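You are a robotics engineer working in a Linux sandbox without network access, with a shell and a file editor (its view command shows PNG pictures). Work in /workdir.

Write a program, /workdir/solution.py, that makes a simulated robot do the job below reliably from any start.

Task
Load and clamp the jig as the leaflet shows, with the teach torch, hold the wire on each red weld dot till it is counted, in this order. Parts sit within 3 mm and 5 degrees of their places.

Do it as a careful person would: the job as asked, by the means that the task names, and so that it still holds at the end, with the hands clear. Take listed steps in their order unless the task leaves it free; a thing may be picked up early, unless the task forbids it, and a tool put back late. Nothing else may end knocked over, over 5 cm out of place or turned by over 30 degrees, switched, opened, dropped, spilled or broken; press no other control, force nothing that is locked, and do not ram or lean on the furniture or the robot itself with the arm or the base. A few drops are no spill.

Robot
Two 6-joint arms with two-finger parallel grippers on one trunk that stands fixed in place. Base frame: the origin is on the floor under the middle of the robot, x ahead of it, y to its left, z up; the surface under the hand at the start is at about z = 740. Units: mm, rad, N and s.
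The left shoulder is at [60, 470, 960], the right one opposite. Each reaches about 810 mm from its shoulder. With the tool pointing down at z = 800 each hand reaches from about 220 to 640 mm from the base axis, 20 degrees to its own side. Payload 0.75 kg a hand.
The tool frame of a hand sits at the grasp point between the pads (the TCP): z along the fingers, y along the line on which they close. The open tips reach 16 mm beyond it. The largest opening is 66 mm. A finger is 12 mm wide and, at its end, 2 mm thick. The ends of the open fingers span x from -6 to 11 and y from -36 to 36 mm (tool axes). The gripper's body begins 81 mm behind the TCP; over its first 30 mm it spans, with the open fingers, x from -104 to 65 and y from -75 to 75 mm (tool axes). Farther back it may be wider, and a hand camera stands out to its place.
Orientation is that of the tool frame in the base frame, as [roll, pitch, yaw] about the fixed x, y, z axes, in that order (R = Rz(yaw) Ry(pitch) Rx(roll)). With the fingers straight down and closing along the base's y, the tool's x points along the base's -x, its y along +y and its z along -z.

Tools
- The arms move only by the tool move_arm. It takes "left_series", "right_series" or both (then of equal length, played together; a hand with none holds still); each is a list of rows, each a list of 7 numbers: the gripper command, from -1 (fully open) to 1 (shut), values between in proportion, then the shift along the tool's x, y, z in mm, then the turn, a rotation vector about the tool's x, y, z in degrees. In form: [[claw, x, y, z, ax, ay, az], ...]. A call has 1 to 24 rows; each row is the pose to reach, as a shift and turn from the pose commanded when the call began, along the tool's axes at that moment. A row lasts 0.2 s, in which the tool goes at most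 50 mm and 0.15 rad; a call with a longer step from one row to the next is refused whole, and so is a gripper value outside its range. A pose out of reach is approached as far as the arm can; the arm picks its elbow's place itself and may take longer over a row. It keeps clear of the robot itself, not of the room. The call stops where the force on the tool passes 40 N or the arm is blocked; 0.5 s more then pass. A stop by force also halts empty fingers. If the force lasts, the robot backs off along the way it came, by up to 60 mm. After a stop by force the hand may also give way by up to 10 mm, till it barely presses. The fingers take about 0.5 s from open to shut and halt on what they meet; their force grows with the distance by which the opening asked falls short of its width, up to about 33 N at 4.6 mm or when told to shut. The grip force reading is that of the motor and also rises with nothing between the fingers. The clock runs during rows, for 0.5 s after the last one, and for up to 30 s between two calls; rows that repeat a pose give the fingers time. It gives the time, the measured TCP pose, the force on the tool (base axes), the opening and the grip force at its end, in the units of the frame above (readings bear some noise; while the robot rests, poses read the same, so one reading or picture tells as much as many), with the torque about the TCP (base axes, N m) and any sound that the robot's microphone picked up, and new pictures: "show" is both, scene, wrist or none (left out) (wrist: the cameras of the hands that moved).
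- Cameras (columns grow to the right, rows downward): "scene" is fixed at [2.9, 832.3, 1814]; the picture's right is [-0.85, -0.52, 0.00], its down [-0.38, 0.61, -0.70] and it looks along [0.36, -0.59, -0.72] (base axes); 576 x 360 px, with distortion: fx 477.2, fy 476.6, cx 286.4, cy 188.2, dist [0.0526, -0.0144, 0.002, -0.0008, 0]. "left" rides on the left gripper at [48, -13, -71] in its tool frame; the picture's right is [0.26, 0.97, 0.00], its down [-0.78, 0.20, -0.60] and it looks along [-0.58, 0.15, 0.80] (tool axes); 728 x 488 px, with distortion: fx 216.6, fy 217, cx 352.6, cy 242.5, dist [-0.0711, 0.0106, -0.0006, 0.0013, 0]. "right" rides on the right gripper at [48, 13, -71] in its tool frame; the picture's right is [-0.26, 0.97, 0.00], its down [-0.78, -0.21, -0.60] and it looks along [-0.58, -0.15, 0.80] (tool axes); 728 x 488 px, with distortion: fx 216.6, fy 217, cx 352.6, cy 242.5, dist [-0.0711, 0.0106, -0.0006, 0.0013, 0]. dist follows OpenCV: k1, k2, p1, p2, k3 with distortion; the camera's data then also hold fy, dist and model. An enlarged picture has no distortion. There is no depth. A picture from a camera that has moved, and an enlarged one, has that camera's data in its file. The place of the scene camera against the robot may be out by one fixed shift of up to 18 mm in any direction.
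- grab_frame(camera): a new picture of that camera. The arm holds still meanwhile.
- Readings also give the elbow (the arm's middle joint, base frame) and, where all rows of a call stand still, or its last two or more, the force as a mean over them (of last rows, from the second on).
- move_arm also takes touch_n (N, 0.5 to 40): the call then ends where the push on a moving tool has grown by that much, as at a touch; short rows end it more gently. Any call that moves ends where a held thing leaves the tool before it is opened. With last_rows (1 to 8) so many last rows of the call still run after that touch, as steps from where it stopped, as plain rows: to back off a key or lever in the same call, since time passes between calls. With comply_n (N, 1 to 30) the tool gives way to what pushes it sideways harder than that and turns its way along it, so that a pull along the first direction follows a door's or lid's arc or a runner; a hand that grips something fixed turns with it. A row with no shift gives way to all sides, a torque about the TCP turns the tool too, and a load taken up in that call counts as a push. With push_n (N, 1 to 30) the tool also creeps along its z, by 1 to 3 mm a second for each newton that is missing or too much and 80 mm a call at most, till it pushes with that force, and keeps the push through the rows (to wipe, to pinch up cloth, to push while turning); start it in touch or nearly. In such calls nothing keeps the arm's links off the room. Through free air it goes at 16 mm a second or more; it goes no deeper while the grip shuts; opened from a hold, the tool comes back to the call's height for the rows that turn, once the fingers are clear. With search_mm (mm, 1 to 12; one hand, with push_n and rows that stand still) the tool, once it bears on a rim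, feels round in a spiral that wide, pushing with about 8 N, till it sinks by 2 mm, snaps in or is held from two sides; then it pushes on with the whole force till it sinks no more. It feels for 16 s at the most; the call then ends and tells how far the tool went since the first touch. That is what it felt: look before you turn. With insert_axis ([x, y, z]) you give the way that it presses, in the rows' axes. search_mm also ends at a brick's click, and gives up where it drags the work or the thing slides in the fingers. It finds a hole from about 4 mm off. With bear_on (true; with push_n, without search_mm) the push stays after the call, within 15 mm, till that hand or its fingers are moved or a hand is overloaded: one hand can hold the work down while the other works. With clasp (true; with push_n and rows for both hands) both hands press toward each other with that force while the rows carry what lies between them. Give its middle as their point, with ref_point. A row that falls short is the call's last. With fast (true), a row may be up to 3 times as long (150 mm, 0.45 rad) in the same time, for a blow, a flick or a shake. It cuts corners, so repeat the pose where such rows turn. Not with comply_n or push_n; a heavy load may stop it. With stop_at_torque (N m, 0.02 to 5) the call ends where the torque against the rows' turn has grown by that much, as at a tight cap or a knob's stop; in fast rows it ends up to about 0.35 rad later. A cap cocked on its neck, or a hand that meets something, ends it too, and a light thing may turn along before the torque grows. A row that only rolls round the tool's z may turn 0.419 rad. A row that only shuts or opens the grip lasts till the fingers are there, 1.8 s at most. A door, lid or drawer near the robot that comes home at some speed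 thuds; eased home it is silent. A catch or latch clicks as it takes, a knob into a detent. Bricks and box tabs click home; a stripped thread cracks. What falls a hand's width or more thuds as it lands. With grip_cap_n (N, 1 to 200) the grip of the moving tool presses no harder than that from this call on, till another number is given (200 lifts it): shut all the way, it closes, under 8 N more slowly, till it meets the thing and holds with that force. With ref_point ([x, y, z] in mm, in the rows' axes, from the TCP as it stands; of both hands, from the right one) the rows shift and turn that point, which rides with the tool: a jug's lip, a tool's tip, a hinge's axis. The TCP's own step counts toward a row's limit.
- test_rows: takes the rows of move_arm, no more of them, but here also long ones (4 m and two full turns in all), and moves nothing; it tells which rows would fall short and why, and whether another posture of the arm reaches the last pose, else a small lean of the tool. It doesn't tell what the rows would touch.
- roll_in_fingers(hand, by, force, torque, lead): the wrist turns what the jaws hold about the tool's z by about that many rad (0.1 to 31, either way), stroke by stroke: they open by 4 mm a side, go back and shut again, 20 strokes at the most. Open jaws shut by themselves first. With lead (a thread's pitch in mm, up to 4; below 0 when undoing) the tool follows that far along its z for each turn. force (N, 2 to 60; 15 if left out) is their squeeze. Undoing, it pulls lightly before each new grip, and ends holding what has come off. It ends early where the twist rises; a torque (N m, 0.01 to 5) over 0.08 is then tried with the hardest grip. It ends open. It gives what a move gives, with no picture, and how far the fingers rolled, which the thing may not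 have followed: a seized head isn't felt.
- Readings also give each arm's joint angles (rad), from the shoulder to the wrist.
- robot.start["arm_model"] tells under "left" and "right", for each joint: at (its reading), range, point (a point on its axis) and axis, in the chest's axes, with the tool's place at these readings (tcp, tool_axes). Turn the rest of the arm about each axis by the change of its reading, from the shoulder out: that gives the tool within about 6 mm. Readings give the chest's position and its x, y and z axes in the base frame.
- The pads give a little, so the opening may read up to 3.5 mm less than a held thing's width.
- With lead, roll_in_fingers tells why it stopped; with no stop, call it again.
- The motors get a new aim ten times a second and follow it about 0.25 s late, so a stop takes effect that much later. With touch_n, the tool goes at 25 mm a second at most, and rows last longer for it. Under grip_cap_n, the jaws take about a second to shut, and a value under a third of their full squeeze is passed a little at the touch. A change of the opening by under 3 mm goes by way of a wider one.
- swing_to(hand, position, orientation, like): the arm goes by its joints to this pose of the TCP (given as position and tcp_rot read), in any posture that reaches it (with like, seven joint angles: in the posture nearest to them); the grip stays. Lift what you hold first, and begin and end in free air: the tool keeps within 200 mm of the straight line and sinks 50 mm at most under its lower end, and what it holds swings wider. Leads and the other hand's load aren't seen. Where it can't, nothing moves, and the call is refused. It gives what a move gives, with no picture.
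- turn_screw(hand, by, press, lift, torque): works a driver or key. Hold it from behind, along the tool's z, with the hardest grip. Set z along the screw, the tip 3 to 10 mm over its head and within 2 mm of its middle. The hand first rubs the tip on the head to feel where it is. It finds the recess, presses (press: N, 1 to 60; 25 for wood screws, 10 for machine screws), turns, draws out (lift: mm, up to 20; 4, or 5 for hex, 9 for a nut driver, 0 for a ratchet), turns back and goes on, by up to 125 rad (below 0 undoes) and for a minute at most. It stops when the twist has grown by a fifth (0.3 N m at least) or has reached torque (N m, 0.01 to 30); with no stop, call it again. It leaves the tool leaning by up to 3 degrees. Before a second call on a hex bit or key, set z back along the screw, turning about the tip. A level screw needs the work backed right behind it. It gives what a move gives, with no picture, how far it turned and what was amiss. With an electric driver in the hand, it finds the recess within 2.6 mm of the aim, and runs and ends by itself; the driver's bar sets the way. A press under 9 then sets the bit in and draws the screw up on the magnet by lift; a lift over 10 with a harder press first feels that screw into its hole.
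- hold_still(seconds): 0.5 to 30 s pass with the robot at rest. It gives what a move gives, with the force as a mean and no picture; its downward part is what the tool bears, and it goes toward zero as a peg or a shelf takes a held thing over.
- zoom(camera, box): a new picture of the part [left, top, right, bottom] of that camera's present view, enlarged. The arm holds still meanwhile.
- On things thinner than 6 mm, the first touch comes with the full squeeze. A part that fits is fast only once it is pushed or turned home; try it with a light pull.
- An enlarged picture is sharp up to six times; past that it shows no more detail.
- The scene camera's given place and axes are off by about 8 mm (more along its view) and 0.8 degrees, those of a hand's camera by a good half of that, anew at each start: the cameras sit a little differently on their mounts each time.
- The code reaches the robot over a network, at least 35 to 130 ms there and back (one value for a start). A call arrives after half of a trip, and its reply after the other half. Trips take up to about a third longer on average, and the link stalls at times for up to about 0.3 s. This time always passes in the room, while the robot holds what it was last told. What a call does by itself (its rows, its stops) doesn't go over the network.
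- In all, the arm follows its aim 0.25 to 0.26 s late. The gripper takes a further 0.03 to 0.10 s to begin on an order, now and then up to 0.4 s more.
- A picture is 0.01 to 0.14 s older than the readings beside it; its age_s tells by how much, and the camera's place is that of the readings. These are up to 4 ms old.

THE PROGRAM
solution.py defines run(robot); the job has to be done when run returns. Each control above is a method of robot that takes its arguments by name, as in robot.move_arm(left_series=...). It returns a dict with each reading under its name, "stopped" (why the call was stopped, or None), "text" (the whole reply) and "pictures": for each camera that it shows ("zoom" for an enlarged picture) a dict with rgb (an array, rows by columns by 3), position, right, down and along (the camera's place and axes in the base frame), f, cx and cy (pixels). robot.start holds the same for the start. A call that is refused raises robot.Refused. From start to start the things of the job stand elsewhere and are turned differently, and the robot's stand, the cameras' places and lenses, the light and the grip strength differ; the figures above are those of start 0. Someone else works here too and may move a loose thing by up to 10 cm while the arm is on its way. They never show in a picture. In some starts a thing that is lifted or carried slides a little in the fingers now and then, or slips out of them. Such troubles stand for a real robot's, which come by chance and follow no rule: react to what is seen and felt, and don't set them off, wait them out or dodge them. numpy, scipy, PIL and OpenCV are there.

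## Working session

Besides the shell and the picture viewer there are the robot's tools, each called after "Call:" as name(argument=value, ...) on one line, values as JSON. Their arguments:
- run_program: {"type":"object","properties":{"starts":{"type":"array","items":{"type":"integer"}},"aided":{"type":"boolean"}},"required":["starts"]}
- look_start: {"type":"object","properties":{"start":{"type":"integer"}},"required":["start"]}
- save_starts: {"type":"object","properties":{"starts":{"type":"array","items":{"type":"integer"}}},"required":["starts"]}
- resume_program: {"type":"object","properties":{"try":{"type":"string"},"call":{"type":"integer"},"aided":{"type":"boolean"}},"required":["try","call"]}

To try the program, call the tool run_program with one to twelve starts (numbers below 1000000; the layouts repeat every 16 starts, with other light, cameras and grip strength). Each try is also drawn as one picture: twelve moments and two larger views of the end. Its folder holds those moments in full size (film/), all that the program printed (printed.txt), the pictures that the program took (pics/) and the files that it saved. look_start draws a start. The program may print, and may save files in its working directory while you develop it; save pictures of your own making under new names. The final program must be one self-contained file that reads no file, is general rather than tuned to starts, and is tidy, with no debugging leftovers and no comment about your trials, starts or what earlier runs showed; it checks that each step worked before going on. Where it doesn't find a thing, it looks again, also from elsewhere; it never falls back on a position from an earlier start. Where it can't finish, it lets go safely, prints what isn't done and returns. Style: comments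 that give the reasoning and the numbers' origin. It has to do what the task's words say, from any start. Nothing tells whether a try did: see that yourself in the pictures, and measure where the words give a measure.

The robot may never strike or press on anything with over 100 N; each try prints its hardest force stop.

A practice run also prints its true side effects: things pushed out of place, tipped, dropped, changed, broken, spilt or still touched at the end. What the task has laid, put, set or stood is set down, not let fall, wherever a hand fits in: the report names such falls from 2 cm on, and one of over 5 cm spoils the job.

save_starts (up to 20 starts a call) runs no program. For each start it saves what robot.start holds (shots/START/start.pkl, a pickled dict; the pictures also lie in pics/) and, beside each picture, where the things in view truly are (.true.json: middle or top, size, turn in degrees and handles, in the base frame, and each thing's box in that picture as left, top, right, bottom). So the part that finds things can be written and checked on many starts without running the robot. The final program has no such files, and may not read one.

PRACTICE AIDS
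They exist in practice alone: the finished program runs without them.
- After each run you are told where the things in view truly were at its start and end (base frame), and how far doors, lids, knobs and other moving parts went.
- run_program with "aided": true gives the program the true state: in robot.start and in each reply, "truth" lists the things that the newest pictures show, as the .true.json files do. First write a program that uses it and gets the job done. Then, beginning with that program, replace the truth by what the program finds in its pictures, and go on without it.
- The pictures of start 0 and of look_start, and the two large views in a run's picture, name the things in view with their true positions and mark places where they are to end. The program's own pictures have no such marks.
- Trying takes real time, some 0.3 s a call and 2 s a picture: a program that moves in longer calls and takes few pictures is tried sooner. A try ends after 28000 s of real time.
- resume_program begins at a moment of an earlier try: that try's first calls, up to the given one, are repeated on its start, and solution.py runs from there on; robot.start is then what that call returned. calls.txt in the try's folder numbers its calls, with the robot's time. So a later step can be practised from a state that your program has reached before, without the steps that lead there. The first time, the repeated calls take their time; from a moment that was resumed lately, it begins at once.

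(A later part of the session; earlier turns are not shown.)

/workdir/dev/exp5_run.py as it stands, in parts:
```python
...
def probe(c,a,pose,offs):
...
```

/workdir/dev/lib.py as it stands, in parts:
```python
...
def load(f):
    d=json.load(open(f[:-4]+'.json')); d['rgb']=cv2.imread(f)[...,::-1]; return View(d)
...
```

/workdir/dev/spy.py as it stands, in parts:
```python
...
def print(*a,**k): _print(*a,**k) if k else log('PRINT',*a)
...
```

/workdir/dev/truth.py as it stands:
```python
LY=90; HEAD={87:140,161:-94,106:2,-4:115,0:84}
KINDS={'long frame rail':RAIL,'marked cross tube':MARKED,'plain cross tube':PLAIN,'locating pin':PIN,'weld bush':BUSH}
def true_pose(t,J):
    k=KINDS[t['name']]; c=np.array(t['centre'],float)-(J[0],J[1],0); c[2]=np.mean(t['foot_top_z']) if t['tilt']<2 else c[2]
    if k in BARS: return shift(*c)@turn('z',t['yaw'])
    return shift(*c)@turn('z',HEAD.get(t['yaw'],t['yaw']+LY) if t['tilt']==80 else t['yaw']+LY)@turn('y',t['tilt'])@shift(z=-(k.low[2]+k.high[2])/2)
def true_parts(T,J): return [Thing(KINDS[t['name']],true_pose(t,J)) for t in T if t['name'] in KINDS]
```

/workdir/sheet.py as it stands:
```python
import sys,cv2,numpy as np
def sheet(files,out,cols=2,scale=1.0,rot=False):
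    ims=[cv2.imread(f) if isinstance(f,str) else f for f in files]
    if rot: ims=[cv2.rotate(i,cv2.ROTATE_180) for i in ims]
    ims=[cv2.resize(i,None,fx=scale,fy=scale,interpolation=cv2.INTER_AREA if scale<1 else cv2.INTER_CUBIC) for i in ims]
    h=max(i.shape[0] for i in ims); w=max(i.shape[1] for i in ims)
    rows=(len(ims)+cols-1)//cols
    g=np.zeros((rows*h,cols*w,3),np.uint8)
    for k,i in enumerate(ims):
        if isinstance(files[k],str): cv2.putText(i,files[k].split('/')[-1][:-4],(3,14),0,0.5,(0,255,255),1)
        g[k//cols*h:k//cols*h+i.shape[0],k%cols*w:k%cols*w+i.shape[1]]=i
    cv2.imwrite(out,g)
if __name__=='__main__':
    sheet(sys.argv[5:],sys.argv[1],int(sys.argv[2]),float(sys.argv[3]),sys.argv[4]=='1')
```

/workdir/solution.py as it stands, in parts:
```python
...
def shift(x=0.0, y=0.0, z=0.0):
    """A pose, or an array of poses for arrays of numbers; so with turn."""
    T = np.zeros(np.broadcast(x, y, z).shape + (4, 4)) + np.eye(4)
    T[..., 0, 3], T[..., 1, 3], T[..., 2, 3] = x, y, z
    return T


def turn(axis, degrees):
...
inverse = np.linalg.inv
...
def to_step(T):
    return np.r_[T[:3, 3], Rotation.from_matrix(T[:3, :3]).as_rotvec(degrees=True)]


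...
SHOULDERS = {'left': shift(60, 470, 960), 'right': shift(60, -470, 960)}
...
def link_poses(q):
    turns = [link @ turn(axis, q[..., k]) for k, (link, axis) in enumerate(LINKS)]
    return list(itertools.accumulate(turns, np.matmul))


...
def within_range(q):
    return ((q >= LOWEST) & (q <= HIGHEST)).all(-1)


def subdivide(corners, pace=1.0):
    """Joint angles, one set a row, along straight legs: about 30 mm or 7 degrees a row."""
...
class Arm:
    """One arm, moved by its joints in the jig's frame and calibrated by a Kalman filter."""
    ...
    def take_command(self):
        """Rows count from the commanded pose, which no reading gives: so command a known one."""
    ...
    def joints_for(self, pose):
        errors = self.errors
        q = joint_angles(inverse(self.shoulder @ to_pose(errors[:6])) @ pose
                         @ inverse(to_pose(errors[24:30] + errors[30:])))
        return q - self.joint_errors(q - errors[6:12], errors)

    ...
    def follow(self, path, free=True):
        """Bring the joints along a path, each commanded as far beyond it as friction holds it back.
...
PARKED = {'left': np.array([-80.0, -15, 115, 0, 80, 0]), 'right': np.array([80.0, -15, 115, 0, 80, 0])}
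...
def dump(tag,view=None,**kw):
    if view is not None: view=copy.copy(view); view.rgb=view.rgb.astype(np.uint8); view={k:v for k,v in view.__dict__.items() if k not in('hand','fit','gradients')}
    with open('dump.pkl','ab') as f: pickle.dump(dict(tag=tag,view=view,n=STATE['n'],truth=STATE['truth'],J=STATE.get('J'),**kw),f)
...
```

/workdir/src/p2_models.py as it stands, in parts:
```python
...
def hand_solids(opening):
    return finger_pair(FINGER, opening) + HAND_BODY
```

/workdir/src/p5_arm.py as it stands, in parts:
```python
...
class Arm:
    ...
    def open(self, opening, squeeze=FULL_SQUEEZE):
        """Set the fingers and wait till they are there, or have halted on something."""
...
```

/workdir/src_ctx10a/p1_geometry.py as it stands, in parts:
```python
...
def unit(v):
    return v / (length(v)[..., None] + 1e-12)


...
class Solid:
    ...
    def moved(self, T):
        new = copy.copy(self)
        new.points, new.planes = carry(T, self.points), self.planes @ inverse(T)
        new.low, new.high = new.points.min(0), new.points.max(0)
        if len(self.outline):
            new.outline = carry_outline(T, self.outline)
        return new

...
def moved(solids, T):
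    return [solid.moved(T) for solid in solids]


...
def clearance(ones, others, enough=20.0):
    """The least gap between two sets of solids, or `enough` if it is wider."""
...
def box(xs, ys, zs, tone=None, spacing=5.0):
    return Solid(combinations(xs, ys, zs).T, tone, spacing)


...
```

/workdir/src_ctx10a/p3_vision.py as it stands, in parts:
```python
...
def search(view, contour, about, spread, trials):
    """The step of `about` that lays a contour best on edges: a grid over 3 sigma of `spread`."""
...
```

```bash
cd /workdir/dev; export OMP_NUM_THREADS=1 OPENBLAS_NUM_THREADS=1; cat > x.py <<'E'
import pickle,numpy as np
np.set_printoptions(suppress=True,linewidth=200,precision=2)
O=sum([pickle.load(open('/tmp/ends%d.pkl'%i,'rb')) for i in (0,1)],[])
def pr(o): print(o[0][-9:],o[1],o[2],'%.0f err %.0f slot %d'%o[3:6],np.array(o[6:]))
for o in O:
    if o[4]>6 and o[9]>.5: pr(o)
print(sorted(o[10] for o in O if o[3]==0 and o[4]<8 and not o[5])[:10], sorted(round(o[6],2) for o in O if o[3]==0 and o[4]<8 and not o[5])[:10])
E
python x.py; ./lg 020_start143 | sed -n 12,40p | cut -c1-220; grep -l "robot's body" ../runs/*/log.txt; sed -n 118,135p ../runs/020_start143/calls.txt | cut -c1-200
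```

```text
_start129 329 plain tube 84 err 92 slot 1 [ 0.31   nan  0.99  0.92 13.   48.  ]
_start141 175 marked tube -75 err 67 slot 1 [  0.47  -0.04    nan   0.53  45.   121.  ]
_start141 276 marked tube 93 err 80 slot 1 [  0.27    nan   0.79   0.51  38.   106.  ]
_start130 93 rail -69 err 108 slot 0 [  0.9    0.9     nan   0.85  21.   198.  ]
_start137 256 marked tube 79 err 66 slot 0 [  0.43    nan   0.27   0.54  53.   132.  ]
_start139 149 plain tube 0 err 6 slot 0 [  0.96   0.85   0.96   0.92  42.   182.  ]
_start139 149 plain tube -23 err 6 slot 0 [  0.96   0.84   0.96   0.91  42.   182.  ]
_start139 152 plain tube 0 err 6 slot 0 [  0.95   0.85   0.95   0.88  43.   183.  ]
_start139 234 marked tube 67 err 65 slot 0 [  0.37    nan   0.31   0.51  56.   160.  ]
_start128 264 plain tube -94 err 91 slot 1 [ 0.33  0.95   nan  0.88 13.   45.  ]
_start133 321 marked tube 74 err 66 slot 0 [  0.42    nan  -0.03   0.52  46.   130.  ]
_start140 143 rail -18 err 6 slot 0 [  0.74    nan   0.92   0.72  29.   341.  ]
_start140 300 plain tube -93 err 92 slot 1 [ 0.3   0.92   nan  0.85 13.   49.  ]
_start145 158 rail 0 err 9 slot 0 [  0.96    nan   0.94   0.93  27.   349.  ]
_start145 161 rail 0 err 9 slot 0 [  0.96    nan   0.9    0.93  32.   369.  ]
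_start134 245 marked tube 100 err 86 slot 1 [ 0.65  0.87  0.45  0.61 21.   47.  ]
_start134 308 marked tube -76 err 66 slot 0 [  0.4    0.31    nan   0.53  56.   152.  ]
_start138 223 plain tube -96 err 92 slot 1 [ 0.37  0.99   nan  0.92 13.   40.  ]
_start142 141 marked tube -80 err 66 slot 0 [  0.4    0.26    nan   0.51  55.   151.  ]
_start142 227 marked tube -82 err 66 slot 0 [  0.47  -0.01    nan   0.52  46.   124.  ]
[np.int64(23), np.int64(24), np.int64(24), np.int64(24), np.int64(25), np.int64(26), np.int64(26), np.int64(26), np.int64(26), np.int64(26)] [np.float64(0.45), np.float64(0.59), np.float64(0.79), np.float64(0.83), np.float64(0.84), np.float64(0.86), np.float64(0.87), np.float64(0.87), np.float64(0.9), np.float64(0.91)]
96 exam c(- 0.0) 0.95 mv 3.2 T[.8 .6 0] 0/0
110 grip c(- 0.0) 0.93/2 mv 0.8 [-195.9 257.3 765.6] T[-.9 -1.7 -.4] 0/0
114 MOVE rail [-195 255 752] tilt 0 r-0@0 -> [58 0 768] cost 2
119 exam c(- 0.0) 0.64 mv 15.2 T[.7 52.7 0] 0/0
119 MOVE rail [-205 245 752] tilt 0 r-0@0 -> [58 0 768] cost 1
120 !! right hand out of reach, approached as far as the arm can: row 5 (row 5: the arm would meet the robot's body; short by 12.0 mm and 0.0 rad) 
122 exam c(0.90 1.6) 0.67 mv 1.3 T[1.2 52.6 0] 0/0
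132 reach 9 [4.7 15.6] [72 49 61 6 67 -20]
132 PRINT Trying again: the right hand does not get to where it is sent.
139 spot left c(0.85 0.2) zooms 1 ra[-206 192]T[.1 -.4 0] 0/0
139 MOVE rail [-206 192 752] tilt 0 r-0@0 -> [58 0 768] cost 1
141 !! stopped in row 20 (right hand): the arm was blocked (arm near the robot's body); the commanded pose is now the measured one 
144 exam c(0.91 0.6) 0.97 mv 1.4 T[1.4 .1 0] 0/0
152 !! right hand out of reach, approached as far as the arm can: row 2 (row 2: the arm would meet the robot's body; short by 5.0 mm and 0.0 rad) 
160 reach 9 [8.7 26.7] [70 40 81 6 54 -22]
160 PRINT Trying again: the right hand does not get to where it is sent.
166 spot left c(0.85 0.6) zooms 1 ra[-206 192]T[.3 .1 0] 0/0
166 MOVE rail [-206 192 752] tilt 0 r-0@0 -> [58 0 768] cost 1
168 !! stopped in row 21 (right hand): the arm was blocked (arm near the robot's body); the commanded pose is now the measured one 
171 exam c(0.91 0.7) 0.97 mv 1.2 T[1.5 .1 0] 0/0
178 !! right hand out of reach, approached as far as the arm can: row 2 (row 2: the arm would meet the robot's body; short by 7.0 mm and 0.0 rad) 
186 reach 9 [12.4 29.3] [70 40 80 6 54 -22]
186 PRINT Trying again: the right hand does not get to where it is sent.
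192 spot left c(0.86 0.5) zooms 1 ra[-206 192]T[.4 .2 0] 0/0
192 MOVE rail [-206 192 752] tilt 0 r-0@0 -> [58 0 768] cost 1
194 !! stopped in row 21 (right hand): the arm was blocked (arm near the robot's body); the commanded pose is now the measured one 
197 exam c(0.91 0.4) 0.97 mv 1.5 T[1.6 0 0] 0/0
200 !! right hand out of reach, approached as far as the arm can: row 2 (row 2: the arm would meet the robot's body; short by 4.0 mm and 0.0 rad) 
203 !! right hand out of reach, approached as far as the arm can: row 4 (row 4: the arm would meet the robot's body; short by 6.0 mm and 0.017 rad) 
../runs/010_start1/log.txt
../runs/010_start14/log.txt
../runs/010_start9/log.txt
../runs/013_start26/log.txt
../runs/013_start29/log.txt
../runs/018_start122/log.txt
../runs/020_start143/log.txt
118 226.7 s move_arm
119 226.8 s zoom
120 228.6 s move_arm
121 229.3 s move_arm
122 229.5 s zoom
123 231.0 s move_arm
124 232.8 s move_arm
125 234.2 s move_arm
126 235.4 s move_arm
127 236.5 s move_arm
128 237.7 s move_arm
129 238.9 s move_arm
130 240.1 s move_arm
131 241.3 s move_arm
132 242.4 s move_arm
133 247.8 s move_arm
134 248.6 s move_arm
135 249.4 s swing_to
```

```bash
cd /workdir; cat src/p5_arm.py
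```

```text
# ------------------------------------------------------------------ an arm

class Trouble(Exception):
    """A step that did not work, and what was seen or felt."""


# The links as robot.start['arm_model'] gives them: waist, shoulder, elbow, roll, pitch, roll.
SHOULDERS = {'left': shift(60, 470, 960), 'right': shift(60, -470, 960)}
LINKS = [(shift(), 'z'), (shift(), 'y'), (shift(59.55, 0, 300), 'y'),
         (shift(z=200), 'z'), (shift(z=100), 'y'), (shift(z=199.7), 'z')]
# Rough masses (kg) and their places on links 1 to 5: only the shape of the sag matters.
MASSES = [(0.8, (20, 0, 200)), (0.32, (0, 0, 105)), (0.41, (0, 0, 51)), (0.12, (0, 0, 50)),
          (0.6, (-15, 0, -105))]
# Within the joints' ranges. The shoulder takes no command beyond 66.5 degrees and sags a little more,
# near a straight elbow friction reads as a crash, and near a straight wrist the two rolls spin.
LOWEST = np.array([-120, -60, 33, -150, 8, -171.0])
HIGHEST = np.array([120, 67, 150, 150, 122, 171.0])
# How far each joint rests from its command after moving backward (first row) and forward.
FRICTION = np.array([[0.12, 2.4, 0.6, 0.1, 0.1, 0.0], [-0.1, 0.25, 0.1, -0.1, -0.1, -0.2]])
FULL_SQUEEZE = 200  # N: as a cap on the grip, this lifts it
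# What may be wrong in the readings, as standard deviations: the shoulder's pose, the joints' zeros,
# their sag per N m, their gain per radian, the tool's pose, and a rest that holds only nearby.
ERRORS = np.array([[15, 15, 6, 0.4, 0.4, 0.1], [1, 1.2, 1.2, 2, 1.5, 3.5], [0.01, 0.2, 0.3, 1, 0.8, 2],
                   [0.2, 0.8, 0.4, 0.3, 0.3, 0.1], [1, 1, 1, 0.3, 0.3, 0.3],
                   [0.5, 0.5, 0.5, 0.12, 0.12, 0.1]])


def link_poses(q):
    turns = [link @ turn(axis, q[..., k]) for k, (link, axis) in enumerate(LINKS)]
    return list(itertools.accumulate(turns, np.matmul))


def joint_angles(T):
    """The inverse of link_poses, elbow up. Out of reach, the arm points toward the pose."""
    wrist = T[..., :3, 3] - 199.7 * T[..., :3, 2]
    upper, crank = np.hypot(59.55, 300), np.degrees(np.arctan2(59.55, 300))
    bend = np.arccos(np.clip((length(wrist) ** 2 - upper ** 2 - 300 ** 2) / (600 * upper), -1,
                             np.cos(np.radians(LOWEST[2] - 7 - crank))))
    waist, elbow = heading(wrist), np.degrees(bend) + crank
    shoulder = tilt(unit(wrist)) - crank - np.degrees(np.arctan2(np.sin(bend), upper / 300 + np.cos(bend)))
    rest = turn('y', -shoulder - elbow) @ turn('z', -waist) @ T
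    return np.stack([waist, shoulder, elbow, heading(rest[..., 2]), tilt(rest[..., 2]),
                     heading(rest[..., 2, :2] * (-1, 1))], -1)


def within_range(q):
    return ((q >= LOWEST) & (q <= HIGHEST)).all(-1)


def subdivide(corners, pace=1.0):
    """Joint angles, one set a row, along straight legs: about 30 mm or 7 degrees a row."""
    path = []
    for a, b in zip(corners, corners[1:]):
        n = int(np.max(abs(b - a) / (3.5, 3, 4, 7, 6, 7)) / pace) + 1
        path += [a + (b - a) * k / n for k in range(1, n + 1)]
    return path


def in_hops(corners):
    """The same way in small hops, so that shoulder and elbow always turn alike, and turn back together."""
    both, hops = np.array([0, 1, 1, 0, 0, 0]), corners[:1]
    for end in subdivide(corners, 2):
        top = np.where(both, np.minimum(hops[-1], end) - 1.5, (hops[-1] + end) / 2)
        hops += [hops[-1] - 0.1 * both, top, top + 0.1 * both, end]
    return hops


class Arm:
    """One arm, moved by its joints in the jig's frame and calibrated by a Kalman filter."""

    def __init__(self, robot, name):
        self.robot, self.name = robot, name
        self.shoulder = SHOULDERS[name]  # in the jig's frame, once the jig is found
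        self.errors, self.spread = np.zeros(ERRORS.size), sigmas(*ERRORS.ravel())
        self.held, self.grip = None, None  # the thing in the hand, and the tool's pose in its frame
        self.read(robot.start)
        self.opening = min(self.gap, 66)
        self.aim, self.goal = self.q, self.q  # the command, and where it was to bring the joints
        self.lag = FRICTION.copy()
        self.mount = self.find_mount(View(robot.start['pictures'][name]))

    def take_command(self):
        """Rows count from the commanded pose, which no reading gives: so command a known one."""
        self.aim = self.goal = self.q
        try:
            self.read(self.robot.swing_to(hand=self.name, position=self.reply[self.name + '_position'],
                                          orientation=self.reply[self.name + '_tcp_rot'],
                                          like=self.reply[self.name + '_joint angles']))
        except self.robot.Refused:
            self.aim = self.q - FRICTION.mean(0)
        self.lag = FRICTION.copy()

    def read(self, reply):
        self.reply, self.gap = reply, reply[self.name + '_opening']
        self.reading = shift(*reply[self.name + '_position'])
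        self.reading[:3, :3] = Rotation.from_euler('xyz', reply[self.name + '_tcp_rot']).as_matrix()
        # The pose reads finer than the joints do.
        self.q = joint_angles(inverse(SHOULDERS[self.name]) @ self.reading)

    def find_mount(self, view):
        """The camera's pose on the tool, from where the fingers show in its picture."""
        view.pose = inverse(self.reading) @ view.pose
        fingers = finger_pair(FINGER_END, self.gap)
        outline = outline_of(fingers)
        fit = match(view, outline[outline[:, 0, 2] > -20], fingers, [], view.pose,
                    sigmas(3.5, 3.5, 5, 0.5, 0.5, 0.5))
        return view.pose @ inverse(to_pose(fit.step))

    def joint_errors(self, q, errors):
        _, zero, sag, gain, _, _ = errors.reshape(6, 6)
        links, torques, moment, weight = link_poses(q), np.zeros(q.shape), 0, 0
        for k in range(5, 0, -1):
            mass, place = MASSES[k - 1]
            moment, weight = moment + mass * links[k][..., :3, :] @ (*place, 1), weight + mass
            lever = moment - weight * links[k][..., :3, 3]
            axis = links[k][..., :3, 'xyz'.index(LINKS[k][1])]
            torques[..., k] = (np.cross(lever, (0, 0, -0.00981)) * axis).sum(-1)
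        return zero + sag * torques + gain * np.radians(q - (0, 25, 75, 0, 60, 0))

    def pose_at(self, q, errors=None):
        errors = self.errors if errors is None else errors
        tool = link_poses(q + self.joint_errors(q, errors))[-1]
        return self.shoulder @ to_pose(errors[:6]) @ tool @ to_pose(errors[24:30] + errors[30:])

    def joints_for(self, pose):
        errors = self.errors
        q = joint_angles(inverse(self.shoulder @ to_pose(errors[:6])) @ pose
                         @ inverse(to_pose(errors[24:30] + errors[30:])))
        return q - self.joint_errors(q - errors[6:12], errors)

    @property
    def pose(self):
        return self.pose_at(self.q)

    def place_camera(self, view):
        view.pose = self.pose @ self.mount
        view.hand = moved(finger_pair(FINGER, self.gap) + HAND_BODY[:1], self.pose)

    def calibrate(self, view, others):
        """Give a hand picture its true pose, and learn the arm's errors from it."""
        self.place_camera(view)
        hiding = others + (moved(self.held.kind.solids, self.load_pose) if self.held else [])
        expected = inverse(view.pose)

        def linearised(errors):
            steps = np.array([to_step(expected @ self.pose_at(self.q, errors + nudge) @ self.mount)
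                              for nudge in np.eye(len(errors) + 1, len(errors)) * 0.01])
            return steps[-1], (steps[:-1] - steps[-1]).T * 100

        _, slope = linearised(self.errors)
        fit = locate_camera(view, hiding, slope @ self.spread @ slope.T + sigmas(1, 1, 1, 0.2, 0.2, 0.2))
        if fit:
            # Neighbouring edge samples err alike, so a picture is trusted to 0.2 mm at best.
            noise = inverse(fit.information + sigmas(*[0.02] * 6)) * 3 + sigmas(0.2, 0.2, 0.2, 0.04, 0.04, 0.04)
            errors = self.errors
            for _ in range(3):
                step, slope = linearised(errors)
                gain = self.spread @ slope.T @ inverse(slope @ self.spread @ slope.T + noise)
                errors = self.errors + gain @ (fit.step - step + slope @ (errors - self.errors))
            self.errors, self.spread = errors, self.spread - gain @ slope @ self.spread
            self.spread = (self.spread + self.spread.T) / 2
        self.place_camera(view)
        return fit

    def forget_nearby(self, travel):
        """The error that holds only nearby fades over some 25 degrees of joint travel."""
        kept = np.r_[np.ones(30), np.full(6, np.exp(-travel / 25))]
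        self.errors = self.errors * kept
        self.spread = self.spread * np.outer(kept, kept) + np.diag((1 - kept ** 2) * ERRORS.ravel() ** 2)

    def send(self, aims, **options):
        """Command these joint angles, a row each. False if the robot stopped short."""
        aims = list(aims)
        while aims:
            start, steps = inverse(link_poses(self.aim)[-1]), [np.zeros(6)]
            # A rotation vector turns over at 180 degrees, so a call ends well before that.
            while aims and len(steps) <= 24 and length(steps[-1][3:]) < 120:
                step = to_step(start @ link_poses(aims[0])[-1])
                if (length((step - steps[-1]).reshape(2, 3)) < (48, 8.3)).all():
                    steps.append(step)
                    self.aim = aims.pop(0)
                else:
                    aims.insert(0, (self.aim + aims[0]) / 2)
            before, rows = self.q, np.insert(steps[1:], 0, 1 - self.opening / 33, axis=1).tolist()
            self.read(self.robot.move_arm(**{self.name + '_series': rows}, **({} if aims else options)))
            self.forget_nearby(length(self.q - before))
            stopped = self.reply['stopped'] or ''
            if stopped:
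                self.aim = self.goal = self.q  # after a stop the command is the measured pose
            if self.held and ('left the tool' in stopped or self.gap < 4):
                raise Trouble('the %s slipped out of the fingers' % self.let_go().kind.name)
            if stopped:
                return False
        return True

    def follow(self, path, free=True):
        """Bring the joints along a path, each commanded as far beyond it as friction holds it back.

        `free` says that nothing is in touch, so that any lag is the joints' own and can be learnt.
        """
        aims, aim, way = [], self.aim, np.full(6, -1)
        for q in path:
            moving = abs(q - self.goal) > 0.04
            way = np.where(moving, q > self.goal, way)
            aim = np.where(moving, q - self.lag[way, range(6)], aim)
            self.goal = np.where(moving, q, self.goal)
            aims.append(np.clip(aim, LOWEST - (3, 3, 7, 3, 4, 3), HIGHEST + (3, -0.5, 3, 3, 3, 3)))
        if not self.send(aims + aims[-1:]):
            return False
        for k in np.flatnonzero((way >= 0) & free):
            lag = self.lag[way[k], k] + 0.7 * (self.q[k] - self.goal[k])
            self.lag[way[k], k] = np.clip(lag, FRICTION[way[k], k] - 1.8, FRICTION[way[k], k] + 1.8)
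        return True

    def line(self, start, end, pace):
        """Joint angles along a straight move of the tool, `pace` mm a row."""
        step = to_step(inverse(start) @ end)
        n = int(max(length(step[:3]), 3 * length(step[3:])) / pace) + 1
        return list(self.joints_for(np.array([start @ to_pose(step * k / n) for k in range(1, n + 1)])))

    def slide(self, pose, pace=8.0, free=True):
        self.goal = self.q
        return self.follow(self.line(self.pose, pose, pace), free)

    def miss(self, pose, points=(FINGER_TIPS,)):
        """How far these points of the tool are from where a pose has them, in plan and upward."""
        misses = carry(self.pose, points) - carry(pose, points)
        return np.array([length(misses[:, :2]).max(), max(misses[:, 2], key=abs)])

    def reach(self, pose, tolerances, points=(FINGER_TIPS,)):
        """Move straight to a pose, and nudge the joints till the miss is within these tolerances.

        The joints stick and slip by a millimetre or two, so it is a matter of trying again.
        """
        def misses(wrist):
            return carry(self.pose_at(np.r_[self.q[:3], wrist]), points) - carry(pose, points)

        self.slide(pose)
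        for tries in range(8):
            if (abs(self.miss(pose, points)) < np.multiply(tolerances, 1 + tries / 7)).all():
                return
            target, self.goal = self.joints_for(pose), self.q
            # The wrist sticks least, so it makes up for what the other joints lack, if that is little.
            wrist = least_squares(lambda wrist: np.r_[misses(wrist)[:, :2].ravel(), (wrist - target[3:]) / 3], target[3:]).x
            if abs(wrist - target[3:]).max() < 1.3 and abs(misses(wrist)[:, 2]).max() < 0.8 * tolerances[1]:
                target = np.r_[self.q[:3], wrist]
            off = abs(target - self.q) > (0.06, 0.15, 0.15, 0.1, 0.08, 0.2)
            self.follow(subdivide([self.q, np.where(off, target, self.q)], 0.3))
        if (abs(self.miss(pose, points)) > np.add(tolerances, 3)).any():
            raise Trouble('the %s hand does not get to where it is sent' % self.name)

    def open(self, opening, squeeze=FULL_SQUEEZE):
        """Set the fingers and wait till they are there, or have halted on something."""
        self.opening = float(np.clip(opening, 0, 66))
        for _ in range(4):
            before = self.gap
            self.send([self.aim] * (3 if squeeze == FULL_SQUEEZE else 7), grip_cap_n=squeeze)
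            if abs(self.gap - self.opening) < 1.5 or abs(self.gap - before) < 0.5:
                return

    @property
    def solids(self):
        """The hand and what it holds, in the tool's frame."""
        return hand_solids(self.opening) + (moved(self.held.kind.solids, inverse(self.grip)) if self.held else [])

    @property
    def load_pose(self):
        return self.pose @ inverse(self.grip)

    def take(self, thing, pose):
        """Take a thing that was at this pose to be in the hand, whose fingers have centred it."""
        grip = inverse(pose) @ self.pose
        axis = np.eye(3)[2 if thing.kind in PEGS else 0]
        self.held, self.grip = thing, grip @ shift(y=carry(inverse(grip), carry(grip, FINGER_TIPS) * axis)[1])

    def let_go(self):
        """Take the held thing to be no longer in the hand."""
        thing, self.held = self.held, None
        thing.put(levelled(thing.kind, self.load_pose))
        return thing
```

```bash
cd /workdir/dev; cat build; cat > /tmp/probe.py <<'E'

def run(robot):
    import pickle
    arms=[Arm(robot,n) for n in SHOULDERS]
    for a in arms:
        a.take_command(); a.follow(subdivide([a.q,np.r_[a.q[0],PARKED[a.name][1:]],PARKED[a.name]]))
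    out=[]
    for a,s in zip(arms,(1,-1)):
        for yaw in range(0,360,45) if s<0 else (0,90):
            for y in (-100,0,100,200,300,400):
                P=shift(340,s*y,900)@turn('z',yaw)@turn('y',180)
                q=a.joints_for(P)
                if not within_range(q): continue
                a.follow(subdivide([a.q,q]))
                start=inverse(a.shoulder@link_poses(a.aim)[-1])
                for z in (750,800,860):
                    xs=np.arange(330,90,-10)
                    rows=[[0,*to_step(start@shift(x-340,0,z-900)@P)] for x in xs]
                    try: r=robot.test_rows(**{a.name+'_series':np.array(rows).tolist()})['text']
                    except robot.Refused as e: r='REF '+str(e)
                    out.append((a.name,yaw,s*y,z,r))
        a.follow(subdivide([a.q,np.r_[a.q[0],PARKED[a.name][1:]],PARKED[a.name]]))
    pickle.dump(out,open('probe.pkl','wb')); print(out[0],out[4])
E
cp /workdir/solution.py /tmp/sol_keep.py; cat ../src/p[1-7]*.py /tmp/probe.py > ../solution.py; grep -n "HAND_BODY" -A6 ../src/p2_models.py | head -30
```

```text
#!/bin/sh
cd /workdir; if [ -z "$1" ]; then cat src/p*.py > solution.py; else cat src/p*.py dev/harness.py dev/truth.py dev/spy.py dev/$1.py > solution.py; fi
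152:HAND_BODY = [box((-22, 22), (-77, 77), (-111, -81), spacing=10),  # the fingers' slide
153-             box((-32, 32), (-32, 32), (-235, -111), spacing=15),
154-             box((-112, -32), (-25, 25), (-135, -88), spacing=10),  # a bracket
155-             box((22, 68), (-26, 26), (-110, -73), spacing=10)]  # the camera
156-
157-
158-def finger_pair(finger, opening):
--
163:    return finger_pair(FINGER, opening) + HAND_BODY
```

Call:
run_program(starts=[1], aided=true)

```text
start 1: the program ran to its end; ended at 162 s after 203 calls; force stops 0; side effects: none; picture: runs/021_start1/film.png
truly, at the start (base frame, mm): long frame rail middle [583.0, 271.0, 752.0], turned 23.0 degrees; long frame rail middle [483.0, 82.0, 752.0], turned 1.0 degrees; marked cross tube middle [393.0, 156.0, 752.0], turned 50.0 degrees; plain cross tube middle [452.0, 15.0, 752.0], turned -13.0 degrees; marked cross tube middle [603.0, 169.0, 752.0], turned 9.0 degrees; weld bush middle [524.0, -615.0, 758.0], turned -160.0 degrees; weld bush middle [575.0, -218.0, 774.0], turned -69.0 degrees; weld bush middle [477.0, -245.0, 774.0], turned -41.0 degrees; weld bush middle [536.0, -150.0, 765.0], turned 87.0 degrees; locating pin middle [369.0, -471.0, 769.0], turned -47.0 degrees; locating pin middle [699.0, -281.0, 769.0], turned 69.0 degrees; teach torch middle [545.0, -535.0, 816.0], turned -180.0 degrees; small weld jig middle [530.0, -190.0, 770.0], turned -90.0 degrees; first jig toggle clamp middle [408.0, -148.0, 795.0], turned to 100.0 degrees (shut 0.0, open 100.0); second jig toggle clamp middle [408.0, -232.0, 795.0], turned to 100.0 degrees (shut 0.0, open 100.0); fourth jig toggle clamp middle [652.0, -232.0, 795.0], turned to 100.0 degrees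 (shut 0.0, open 100.0)
truly, at the end (base frame, mm): long frame rail middle [583.0, 271.0, 752.0], turned 23.0 degrees; long frame rail middle [483.0, 82.0, 752.0], turned 1.0 degrees; marked cross tube middle [393.0, 156.0, 752.0], turned 50.0 degrees; plain cross tube middle [452.0, 15.0, 752.0], turned -13.0 degrees; marked cross tube middle [603.0, 169.0, 752.0], turned 9.0 degrees; weld bush middle [524.0, -615.0, 758.0], turned -160.0 degrees; weld bush middle [575.0, -218.0, 774.0], turned -69.0 degrees; weld bush middle [477.0, -245.0, 774.0], turned -41.0 degrees; weld bush middle [536.0, -150.0, 765.0], turned 87.0 degrees; locating pin middle [369.0, -471.0, 769.0], turned -47.0 degrees; locating pin middle [699.0, -281.0, 769.0], turned 69.0 degrees; teach torch middle [545.0, -535.0, 816.0], turned -180.0 degrees; small weld jig middle [530.0, -190.0, 770.0], turned -90.0 degrees; second jig toggle clamp middle [408.0, -232.0, 795.0], turned to 100.0 degrees (shut 0.0, open 100.0); first jig toggle clamp middle [408.0, -148.0, 795.0], turned to 100.0 degrees (shut 0.0, open 100.0)
truly, parts that move: first jig toggle clamp turns from 0 (shut) to 100 (open) degrees: 100 at the start, 100 to 100 on the way, 100 at the end; second jig toggle clamp turns from 0 (shut) to 100 (open) degrees: 100 at the start, 100 to 100 on the way, 100 at the end; fourth jig toggle clamp turns from 0 (shut) to 100 (open) degrees: 100 at the start, 100 to 100 on the way, 100 at the end; third jig toggle clamp turns from 0 (shut) to 100 (open) degrees: 100 at the start, 100 to 100 on the way, 100 at the end
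('left', 0, 0, 750, "left hand would fall short: row 11, 12, 13, 14, 15, 16, 17, 18, 19, 20, 21, 22, 23, 24 (row 11: the arm would meet the robot's body; short by 12.0 mm and 0.0 rad; no clear posture reaches the last pose from here)") ('left', 0, 100, 800, "left hand would fall short: row 15, 16, 17, 18, 19, 20, 21, 22, 23, 24 (row 15: the arm would meet the robot's body; short by 8.0 mm and 0.0 rad; no clear posture reaches the last pose from here)")
```

```bash
cd /workdir/dev; ./build full; cat > x.py <<'E'
import pickle,re,collections
O=pickle.load(open('/workdir/runs/021_start1/probe.pkl','rb'))
T=collections.defaultdict(dict)
for n,yaw,y,z,r in O:
    m=re.search(r"\(row (\d+): ([^;]*); short by ([\d.]+)",r)
    T[n,yaw,z][y]='%4.0f%s'%(340-10*int(m[1])+float(m[3]),'B' if 'body' in m[2] else '?'+m[2][:22]) if m else 'ok'
for k,v in T.items(): print(k,v)
E
python x.py
```

```text
('left', 0, 750) {0: ' 242B', 100: ' 242B', 200: ' 242B', 300: ' 242B', 400: ' 242B'}
('left', 0, 800) {0: ' 198B', 100: ' 198B', 200: ' 198B', 300: ' 198B', 400: ' 202B'}
('left', 0, 860) {0: 'ok', 100: 'ok', 200: 'ok', 300: 'ok', 400: ' 182B'}
('left', 90, 750) {0: ' 254B', 100: ' 254B', 200: ' 254B', 300: ' 254B', 400: ' 254B'}
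('left', 90, 800) {0: ' 235B', 100: ' 235B', 200: ' 235B', 300: ' 235B', 400: ' 236B'}
('left', 90, 860) {0: 'ok', 100: 'ok', 200: 'ok', 300: 'ok', 400: ' 212B'}
('right', 0, 750) {0: ' 242B', -100: ' 242B', -200: ' 242B', -300: ' 242B', -400: ' 242B'}
('right', 0, 800) {0: ' 198B', -100: ' 198B', -200: ' 198B', -300: ' 198B', -400: ' 202B'}
('right', 0, 860) {0: 'ok', -100: 'ok', -200: 'ok', -300: 'ok', -400: ' 182B'}
('right', 45, 750) {0: ' 241B', -100: ' 241B', -200: ' 241B', -300: ' 241B', -400: ' 241B'}
('right', 45, 800) {0: ' 231B', -100: ' 231B', -200: ' 231B', -300: ' 231B', -400: ' 231B'}
('right', 45, 860) {0: 'ok', -100: 'ok', -200: 'ok', -300: 'ok', -400: ' 171B'}
('right', 90, 750) {0: ' 254B', -100: ' 254B', -200: ' 254B', -300: ' 254B', -400: ' 254B'}
('right', 90, 800) {0: ' 235B', -100: ' 235B', -200: ' 235B', -300: ' 235B', -400: ' 236B'}
('right', 90, 860) {0: 'ok', -100: 'ok', -200: 'ok', -300: 'ok', -400: ' 211B'}
('right', 135, 750) {0: ' 244B', -100: ' 244B', -200: ' 244B', -300: ' 244B', -400: ' 244B'}
('right', 135, 800) {0: ' 232B', -100: ' 232B', -200: ' 232B', -300: ' 232B', -400: ' 232B'}
('right', 135, 860) {0: 'ok', -100: 'ok', -200: 'ok', -300: 'ok', -400: ' 211B'}
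('right', 180, 750) {0: ' 215B', -100: ' 215B', -200: ' 215B', -300: ' 215B', -400: ' 277B'}
('right', 180, 800) {0: ' 199B', -100: ' 199B', -200: ' 199B', -300: ' 199B', -400: ' 255B'}
('right', 180, 860) {0: 'ok', -100: 'ok', -200: 'ok', -300: 'ok', -400: ' 181B'}
('right', 225, 750) {0: ' 242B', -300: ' 243B', -400: ' 259B'}
('right', 225, 800) {0: ' 232B', -300: ' 242?joint 6 at its end (1 ', -400: ' 242B'}
('right', 225, 860) {0: 'ok', -300: ' 251?joint 6 at its end (1 ', -400: ' 185B'}
('right', 270, 750) {0: ' 254B', -100: ' 254B', -200: ' 254B', -300: ' 254B', -400: ' 254B'}
('right', 270, 800) {0: ' 235B', -100: ' 235B', -200: ' 235B', -300: ' 235B', -400: ' 236B'}
('right', 270, 860) {0: 'ok', -100: 'ok', -200: 'ok', -300: 'ok', -400: ' 211B'}
('right', 315, 750) {0: ' 241B', -100: ' 241B', -200: ' 242B', -300: ' 241B', -400: ' 241B'}
('right', 315, 800) {0: ' 231B', -100: ' 231B', -200: ' 231B', -300: ' 231B', -400: ' 231B'}
('right', 315, 860) {0: 'ok', -100: 'ok', -200: 'ok', -300: 'ok', -400: ' 210B'}
```

```bash
cd /workdir; ls runs/021_start1/film | tail -4; python -c "
import cv2
im=cv2.imread('runs/021_start1/film.png'); print(im.shape); h=im.shape[0]; cv2.imwrite('v/a.png',im[h*55//100:])"
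```

```text
08_109s.png
09_134s.png
10_151s.png
11_162s.png
(1000, 1280, 3)
```

View /workdir/v/a.png

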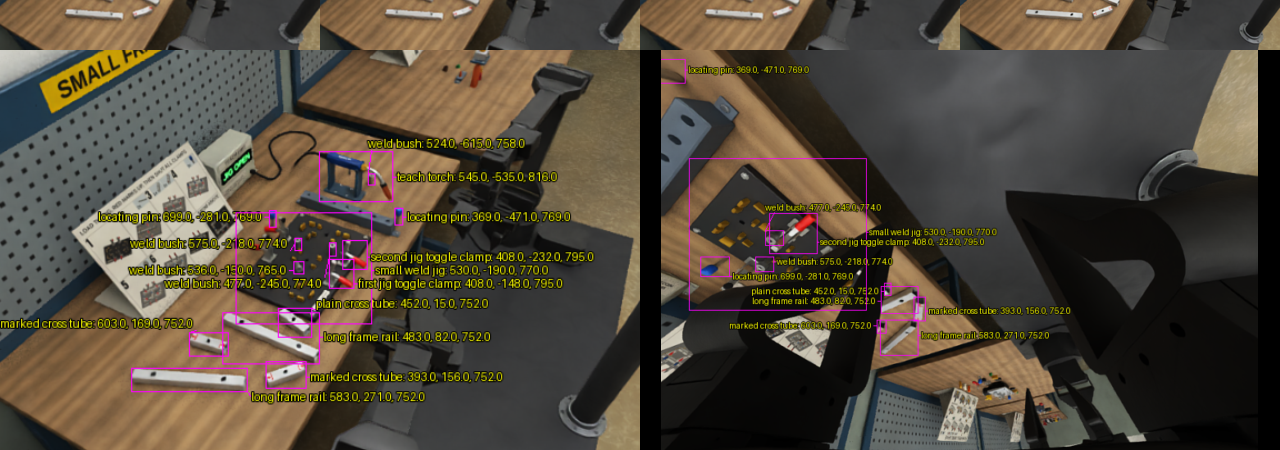

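```bash
cd /workdir/dev; cat > /tmp/probe.py <<'E'

def run(robot):
    import pickle
    arms=[Arm(robot,n) for n in SHOULDERS]
    for a in arms:
        a.take_command(); a.follow(subdivide([a.q,np.r_[a.q[0],PARKED[a.name][1:]],PARKED[a.name]]))
    out=[]; a=arms[1]; rng=np.random.default_rng(0)
    for opening in (66,30):
        a.open(opening)
        for yaw in (0,50,90,130,180,270):
            a.follow(subdivide([a.q,a.joints_for(shift(340,-100,900)@turn('z',yaw)@turn('y',180))]))
            start=inverse(a.shoulder@link_poses(a.aim)[-1])
            for k in range(22):
                R=turn('z',yaw)@turn('y',180+rng.uniform(-45,45)*(k>3))@turn('x',rng.uniform(-20,20)*(k>11))
                if k%4==0: P=shift(rng.uniform(120,200),-100,np.arange(900,780,-5))@R
                else: P=shift(np.arange(350,158,-8),-100,rng.uniform(745,800))@R
                rows=[[1-opening/33,*to_step(start@p)] for p in P]
                try: r=robot.test_rows(**{a.name+'_series':np.array(rows).tolist()})['text']
                except robot.Refused as e: r='REF '+str(e)
                out.append((opening,yaw,k,P,r))
    pickle.dump(out,open('probe.pkl','wb'))
E
cat ../src/p[1-7]*.py /tmp/probe.py > ../solution.py; grep -n -A28 "^def clearance" ../src/p1_geometry.py; grep -n -A14 "def moved" ../src/p1_geometry.py | head -40; sed -n 140,152p ../src/p2_models.py
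```

```text
145:def clearance(ones, others, enough=20.0):
146-    """The least gap between two sets of solids, or `enough` if it is wider."""
147-    lows, highs = bounds(others)
148-    for one in ones:
149-        for i in np.flatnonzero(np.maximum(lows - one.high, one.low - highs).max(1) < max(enough, 0)):
150-            enough = min(enough, one.distance(others[i].points).min(),
151-                         others[i].distance(one.points).min())
152-    return enough
153-
154-
155-def carry_outline(T, outline):
156-    out = outline.copy()
157-    out[:, :4] = outline[:, :4] @ T[:3, :3].T
158-    out[:, 0] += T[:3, 3]
159-    return out
160-
161-
162-def outline_of(solids, marks=()):
163-    return np.concatenate([solid.outline for solid in solids] + list(marks))
164-
165-
166-def box(xs, ys, zs, tone=None, spacing=5.0):
167-    return Solid(combinations(xs, ys, zs).T, tone, spacing)
168-
169-
170-def circle(n):
171-    angles = np.arange(n) * 2 * np.pi / n
172-    return np.c_[np.cos(angles), np.sin(angles), np.zeros(n)]
173-
118:    def moved(self, T):
119-        new = copy.copy(self)
120-        new.points, new.planes = carry(T, self.points), self.planes @ inverse(T)
121-        new.low, new.high = new.points.min(0), new.points.max(0)
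122-        if len(self.outline):
123-            new.outline = carry_outline(T, self.outline)
124-        return new
125-
126-    def distance(self, points):
127-        """Signed; too small beside corners, which errs on the safe side."""
128-        return (points @ self.planes[:, :3].T + self.planes[:, 3]).max(-1)
129-
130-    def hides(self, points, eye):
131-        """Which points lie behind the body. It is shrunk a little so as not to hide itself."""
132-        rate = (points - eye) @ self.planes[:, :3].T + 1e-9
--
137:def moved(solids, T):
138-    return [solid.moved(T) for solid in solids]
139-
140-
141-def bounds(solids):
142-    return np.array([[solid.low, solid.high] for solid in solids]).reshape(-1, 2, 3).transpose(1, 0, 2)
143-
144-
145-def clearance(ones, others, enough=20.0):
146-    """The least gap between two sets of solids, or `enough` if it is wider."""
147-    lows, highs = bounds(others)
148-    for one in ones:
149-        for i in np.flatnonzero(np.maximum(lows - one.high, one.low - highs).max(1) < max(enough, 0)):
150-            enough = min(enough, one.distance(others[i].points).min(),
151-                         others[i].distance(one.points).min())
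        # An upright peg's stem may be down a hole, and the solids around it have no holes.
        self.bulk = self.solids[:1] if self.kind in PEGS and pose[2, 2] > 0.9 else self.solids


# The hand, in the tool's frame. A finger's y counts from half the opening.
FINGER_TIPS = np.array([3.5, 0, 16])
FINGER = Solid([(x, y, z) for z, xs, ys in [
    (16.3, (-1.5, 8.4), (0, 1.8)), (-25, (-16, 17), (4, 19.6)), (-55, (-26, 32), (5, 26)),
    (-81, (-26, 30), (5, 26))] for x in xs for y in ys])
FINGER_END = Solid([(x, y, z) for z, xs, ys in [
    (16.8, (-1.5, 8.44), (0.08, 1.84)), (-25, (-15.95, 16.95), (3.96, 19.63))]
    for x in xs for y in ys], DARK, 1.5)
HAND_BODY = [box((-22, 22), (-77, 77), (-111, -81), spacing=10),  # the fingers' slide
```

Call:
run_program(starts=[15], aided=true)

```text
start 15: the program ran to its end; ended at 82 s after 288 calls; force stops 0; side effects: none; picture: runs/022_start15/film.png
truly, at the start (base frame, mm): long frame rail middle [409.0, 84.0, 752.0], turned 177.0 degrees; long frame rail middle [512.0, 271.0, 752.0], turned 63.0 degrees; marked cross tube middle [316.0, 152.0, 752.0], turned 4.0 degrees; plain cross tube middle [313.0, 248.0, 752.0], turned 159.0 degrees; marked cross tube middle [603.0, -21.0, 752.0], turned 119.0 degrees; weld bush middle [485.0, -609.0, 758.0], turned -146.0 degrees; weld bush middle [617.0, -353.0, 758.0], turned -24.0 degrees; weld bush middle [458.0, -255.0, 774.0], turned 104.0 degrees; weld bush middle [375.0, -176.0, 774.0], turned 25.0 degrees; locating pin middle [658.0, -318.0, 769.0], turned -14.0 degrees; locating pin middle [359.0, -491.0, 769.0], turned -95.0 degrees; locating pin middle [603.0, -267.0, 769.0], turned 127.0 degrees; teach torch middle [445.0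, -535.0, 816.0], turned -180.0 degrees; small weld jig middle [430.0, -190.0, 770.0], turned -90.0 degrees; first jig toggle clamp middle [308.0, -148.0, 795.0], turned to 100.0 degrees (shut 0.0, open 100.0); second jig toggle clamp middle [308.0, -232.0, 795.0], turned to 100.0 degrees (shut 0.0, open 100.0)
truly, at the end (base frame, mm): long frame rail middle [409.0, 84.0, 752.0], turned 177.0 degrees; long frame rail middle [512.0, 271.0, 752.0], turned 63.0 degrees; marked cross tube middle [316.0, 152.0, 752.0], turned 4.0 degrees; plain cross tube middle [313.0, 248.0, 752.0], turned 159.0 degrees; marked cross tube middle [603.0, -21.0, 752.0], turned 119.0 degrees; weld bush middle [485.0, -609.0, 758.0], turned -146.0 degrees; weld bush middle [617.0, -353.0, 758.0], turned -24.0 degrees; weld bush middle [458.0, -255.0, 774.0], turned 104.0 degrees; weld bush middle [375.0, -176.0, 774.0], turned 25.0 degrees; locating pin middle [658.0, -318.0, 769.0], turned -14.0 degrees; locating pin middle [359.0, -491.0, 769.0], turned -95.0 degrees; locating pin middle [603.0, -267.0, 769.0], turned 127.0 degrees; teach torch middle [445.0, -535.0, 816.0], turned -180.0 degrees; small weld jig middle [430.0, -190.0, 770.0], turned -90.0 degrees; first jig toggle clamp middle [308.0, -148.0, 795.0], turned to 100.0 degrees (shut 0.0, open 100.0); second jig toggle clamp middle [308.0, -232.0, 795.0], turned to 100.0 degrees (shut 0.0, open 100.0)
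truly, parts that move: first jig toggle clamp turns from 0 (shut) to 100 (open) degrees: 100 at the start, 100 to 100 on the way, 100 at the end; second jig toggle clamp turns from 0 (shut) to 100 (open) degrees: 100 at the start, 100 to 100 on the way, 100 at the end; fourth jig toggle clamp turns from 0 (shut) to 100 (open) degrees: 100 at the start, 100 to 100 on the way, 100 at the end
```

```bash
cd /workdir/dev; ./build full; export OMP_NUM_THREADS=1 OPENBLAS_NUM_THREADS=1; cat > x.py <<'E'
from lib import *
import re
O=pickle.load(open('/workdir/runs/022_start15/probe.pkl','rb'))
C=[]
for op,yaw,k,P,r in O:
    m=re.search(r"\(row (\d+): ([^;]*); short by ([\d.]+)",r)
    if m and 'body' in m[2] and int(m[1])>1:
        i=int(m[1])-1; d=unit((P[0]-P[1])[:3,3]); C.append((op,yaw,k,shift(*d*float(m[3]))@P[i]))
print(len(C),len(O))
res=[]
for X in (168,172,176,180):
  for Z in (824,828,832,836,840):
    S=box((-250,X),(-700,700),(700,Z),spacing=200)
    for full in (0,1):
        g=np.array([clearance(moved(hand_solids(66 if full else op),P),[S],60) for op,yaw,k,P in C]); res.append((g.std(),X,Z,full,g))
res.sort(key=lambda r:r[0])
for r in res[:6]: print('%.1f'%r[0],r[1:4],np.percentile(r[4],[0,5,25,50,75,95,100]))
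print([r[:4] for r in res if not r[3]][0])
g=res[0][4]
for i in np.r_[np.argsort(g)[:6],np.argsort(g)[-12:]]: print(C[i][:3],C[i][3][:3,3],C[i][3][:3,2],'%.1f'%g[i])
E
python x.py
```

```text
258 264
3.3 (168, 828, 0) [-5.74  0.88  7.55  9.14 10.3  12.33 14.64]
3.3 (172, 832, 0) [-9.74 -3.12  3.55  5.14  6.3   8.33 10.64]
3.3 (176, 836, 0) [-13.74  -7.12  -0.45   1.14   2.3    4.33   6.64]
3.3 (180, 840, 0) [-17.74 -11.12  -4.45  -2.86  -1.7    0.33   2.64]
3.5 (168, 832, 0) [-7.21 -0.05  5.02  6.7   9.24 11.98 12.89]
3.5 (172, 836, 0) [-11.21  -4.05   1.02   2.7    5.24   7.98   8.89]
(np.float64(3.342177362052831), 168, 828, 0)
(66, 0, 17) [ 268.   -100.    748.22] [ 0.38 -0.26 -0.89] -5.7
(30, 180, 19) [ 340.   -100.    751.73] [ 0.63  0.21 -0.75] -1.9
(66, 130, 18) [ 314.  -100.   771.7] [ 0.59 -0.4  -0.7 ] -1.8
(66, 50, 17) [ 291.   -100.    748.67] [ 0.57  0.32 -0.75] -1.7
(30, 180, 18) [ 341.   -100.    795.17] [ 0.65  0.15 -0.75] -1.6
(66, 50, 15) [ 291.   -100.    745.88] [ 0.55  0.41 -0.73] -1.2
(30, 90, 3) [ 220.  -100.   787.9] [ 0.  0. -1.] 12.4
(66, 270, 14) [ 229.  -100.   780.4] [-0.17 -0.4  -0.9 ] 12.4
(66, 130, 2) [ 236.   -100.    797.93] [-0.  0. -1.] 12.4
(30, 130, 1) [ 247.   -100.    759.61] [-0.  0. -1.] 12.6
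(30, 130, 5) [ 218.   -100.    765.81] [-0.31  0.37 -0.88] 12.8
(66, 90, 19) [ 227.   -100.    773.93] [-0.21 -0.12 -0.97] 12.9
(66, 130, 3) [ 240.   -100.    785.93] [-0.  0. -1.] 12.9
(30, 130, 6) [ 207.  -100.   779.3] [-0.36  0.43 -0.83] 13.1
(66, 130, 15) [ 256.   -100.    778.16] [ 0.15  0.16 -0.98] 13.1
(30, 130, 7) [ 238.  -100.   757.7] [-0.12  0.15 -0.98] 13.4
(30, 50, 9) [ 233.   -100.    761.68] [-0.09 -0.11 -0.99] 14.6
(30, 90, 15) [ 213.  -100.   760.5] [-0.19  0.22 -0.96] 14.6
```

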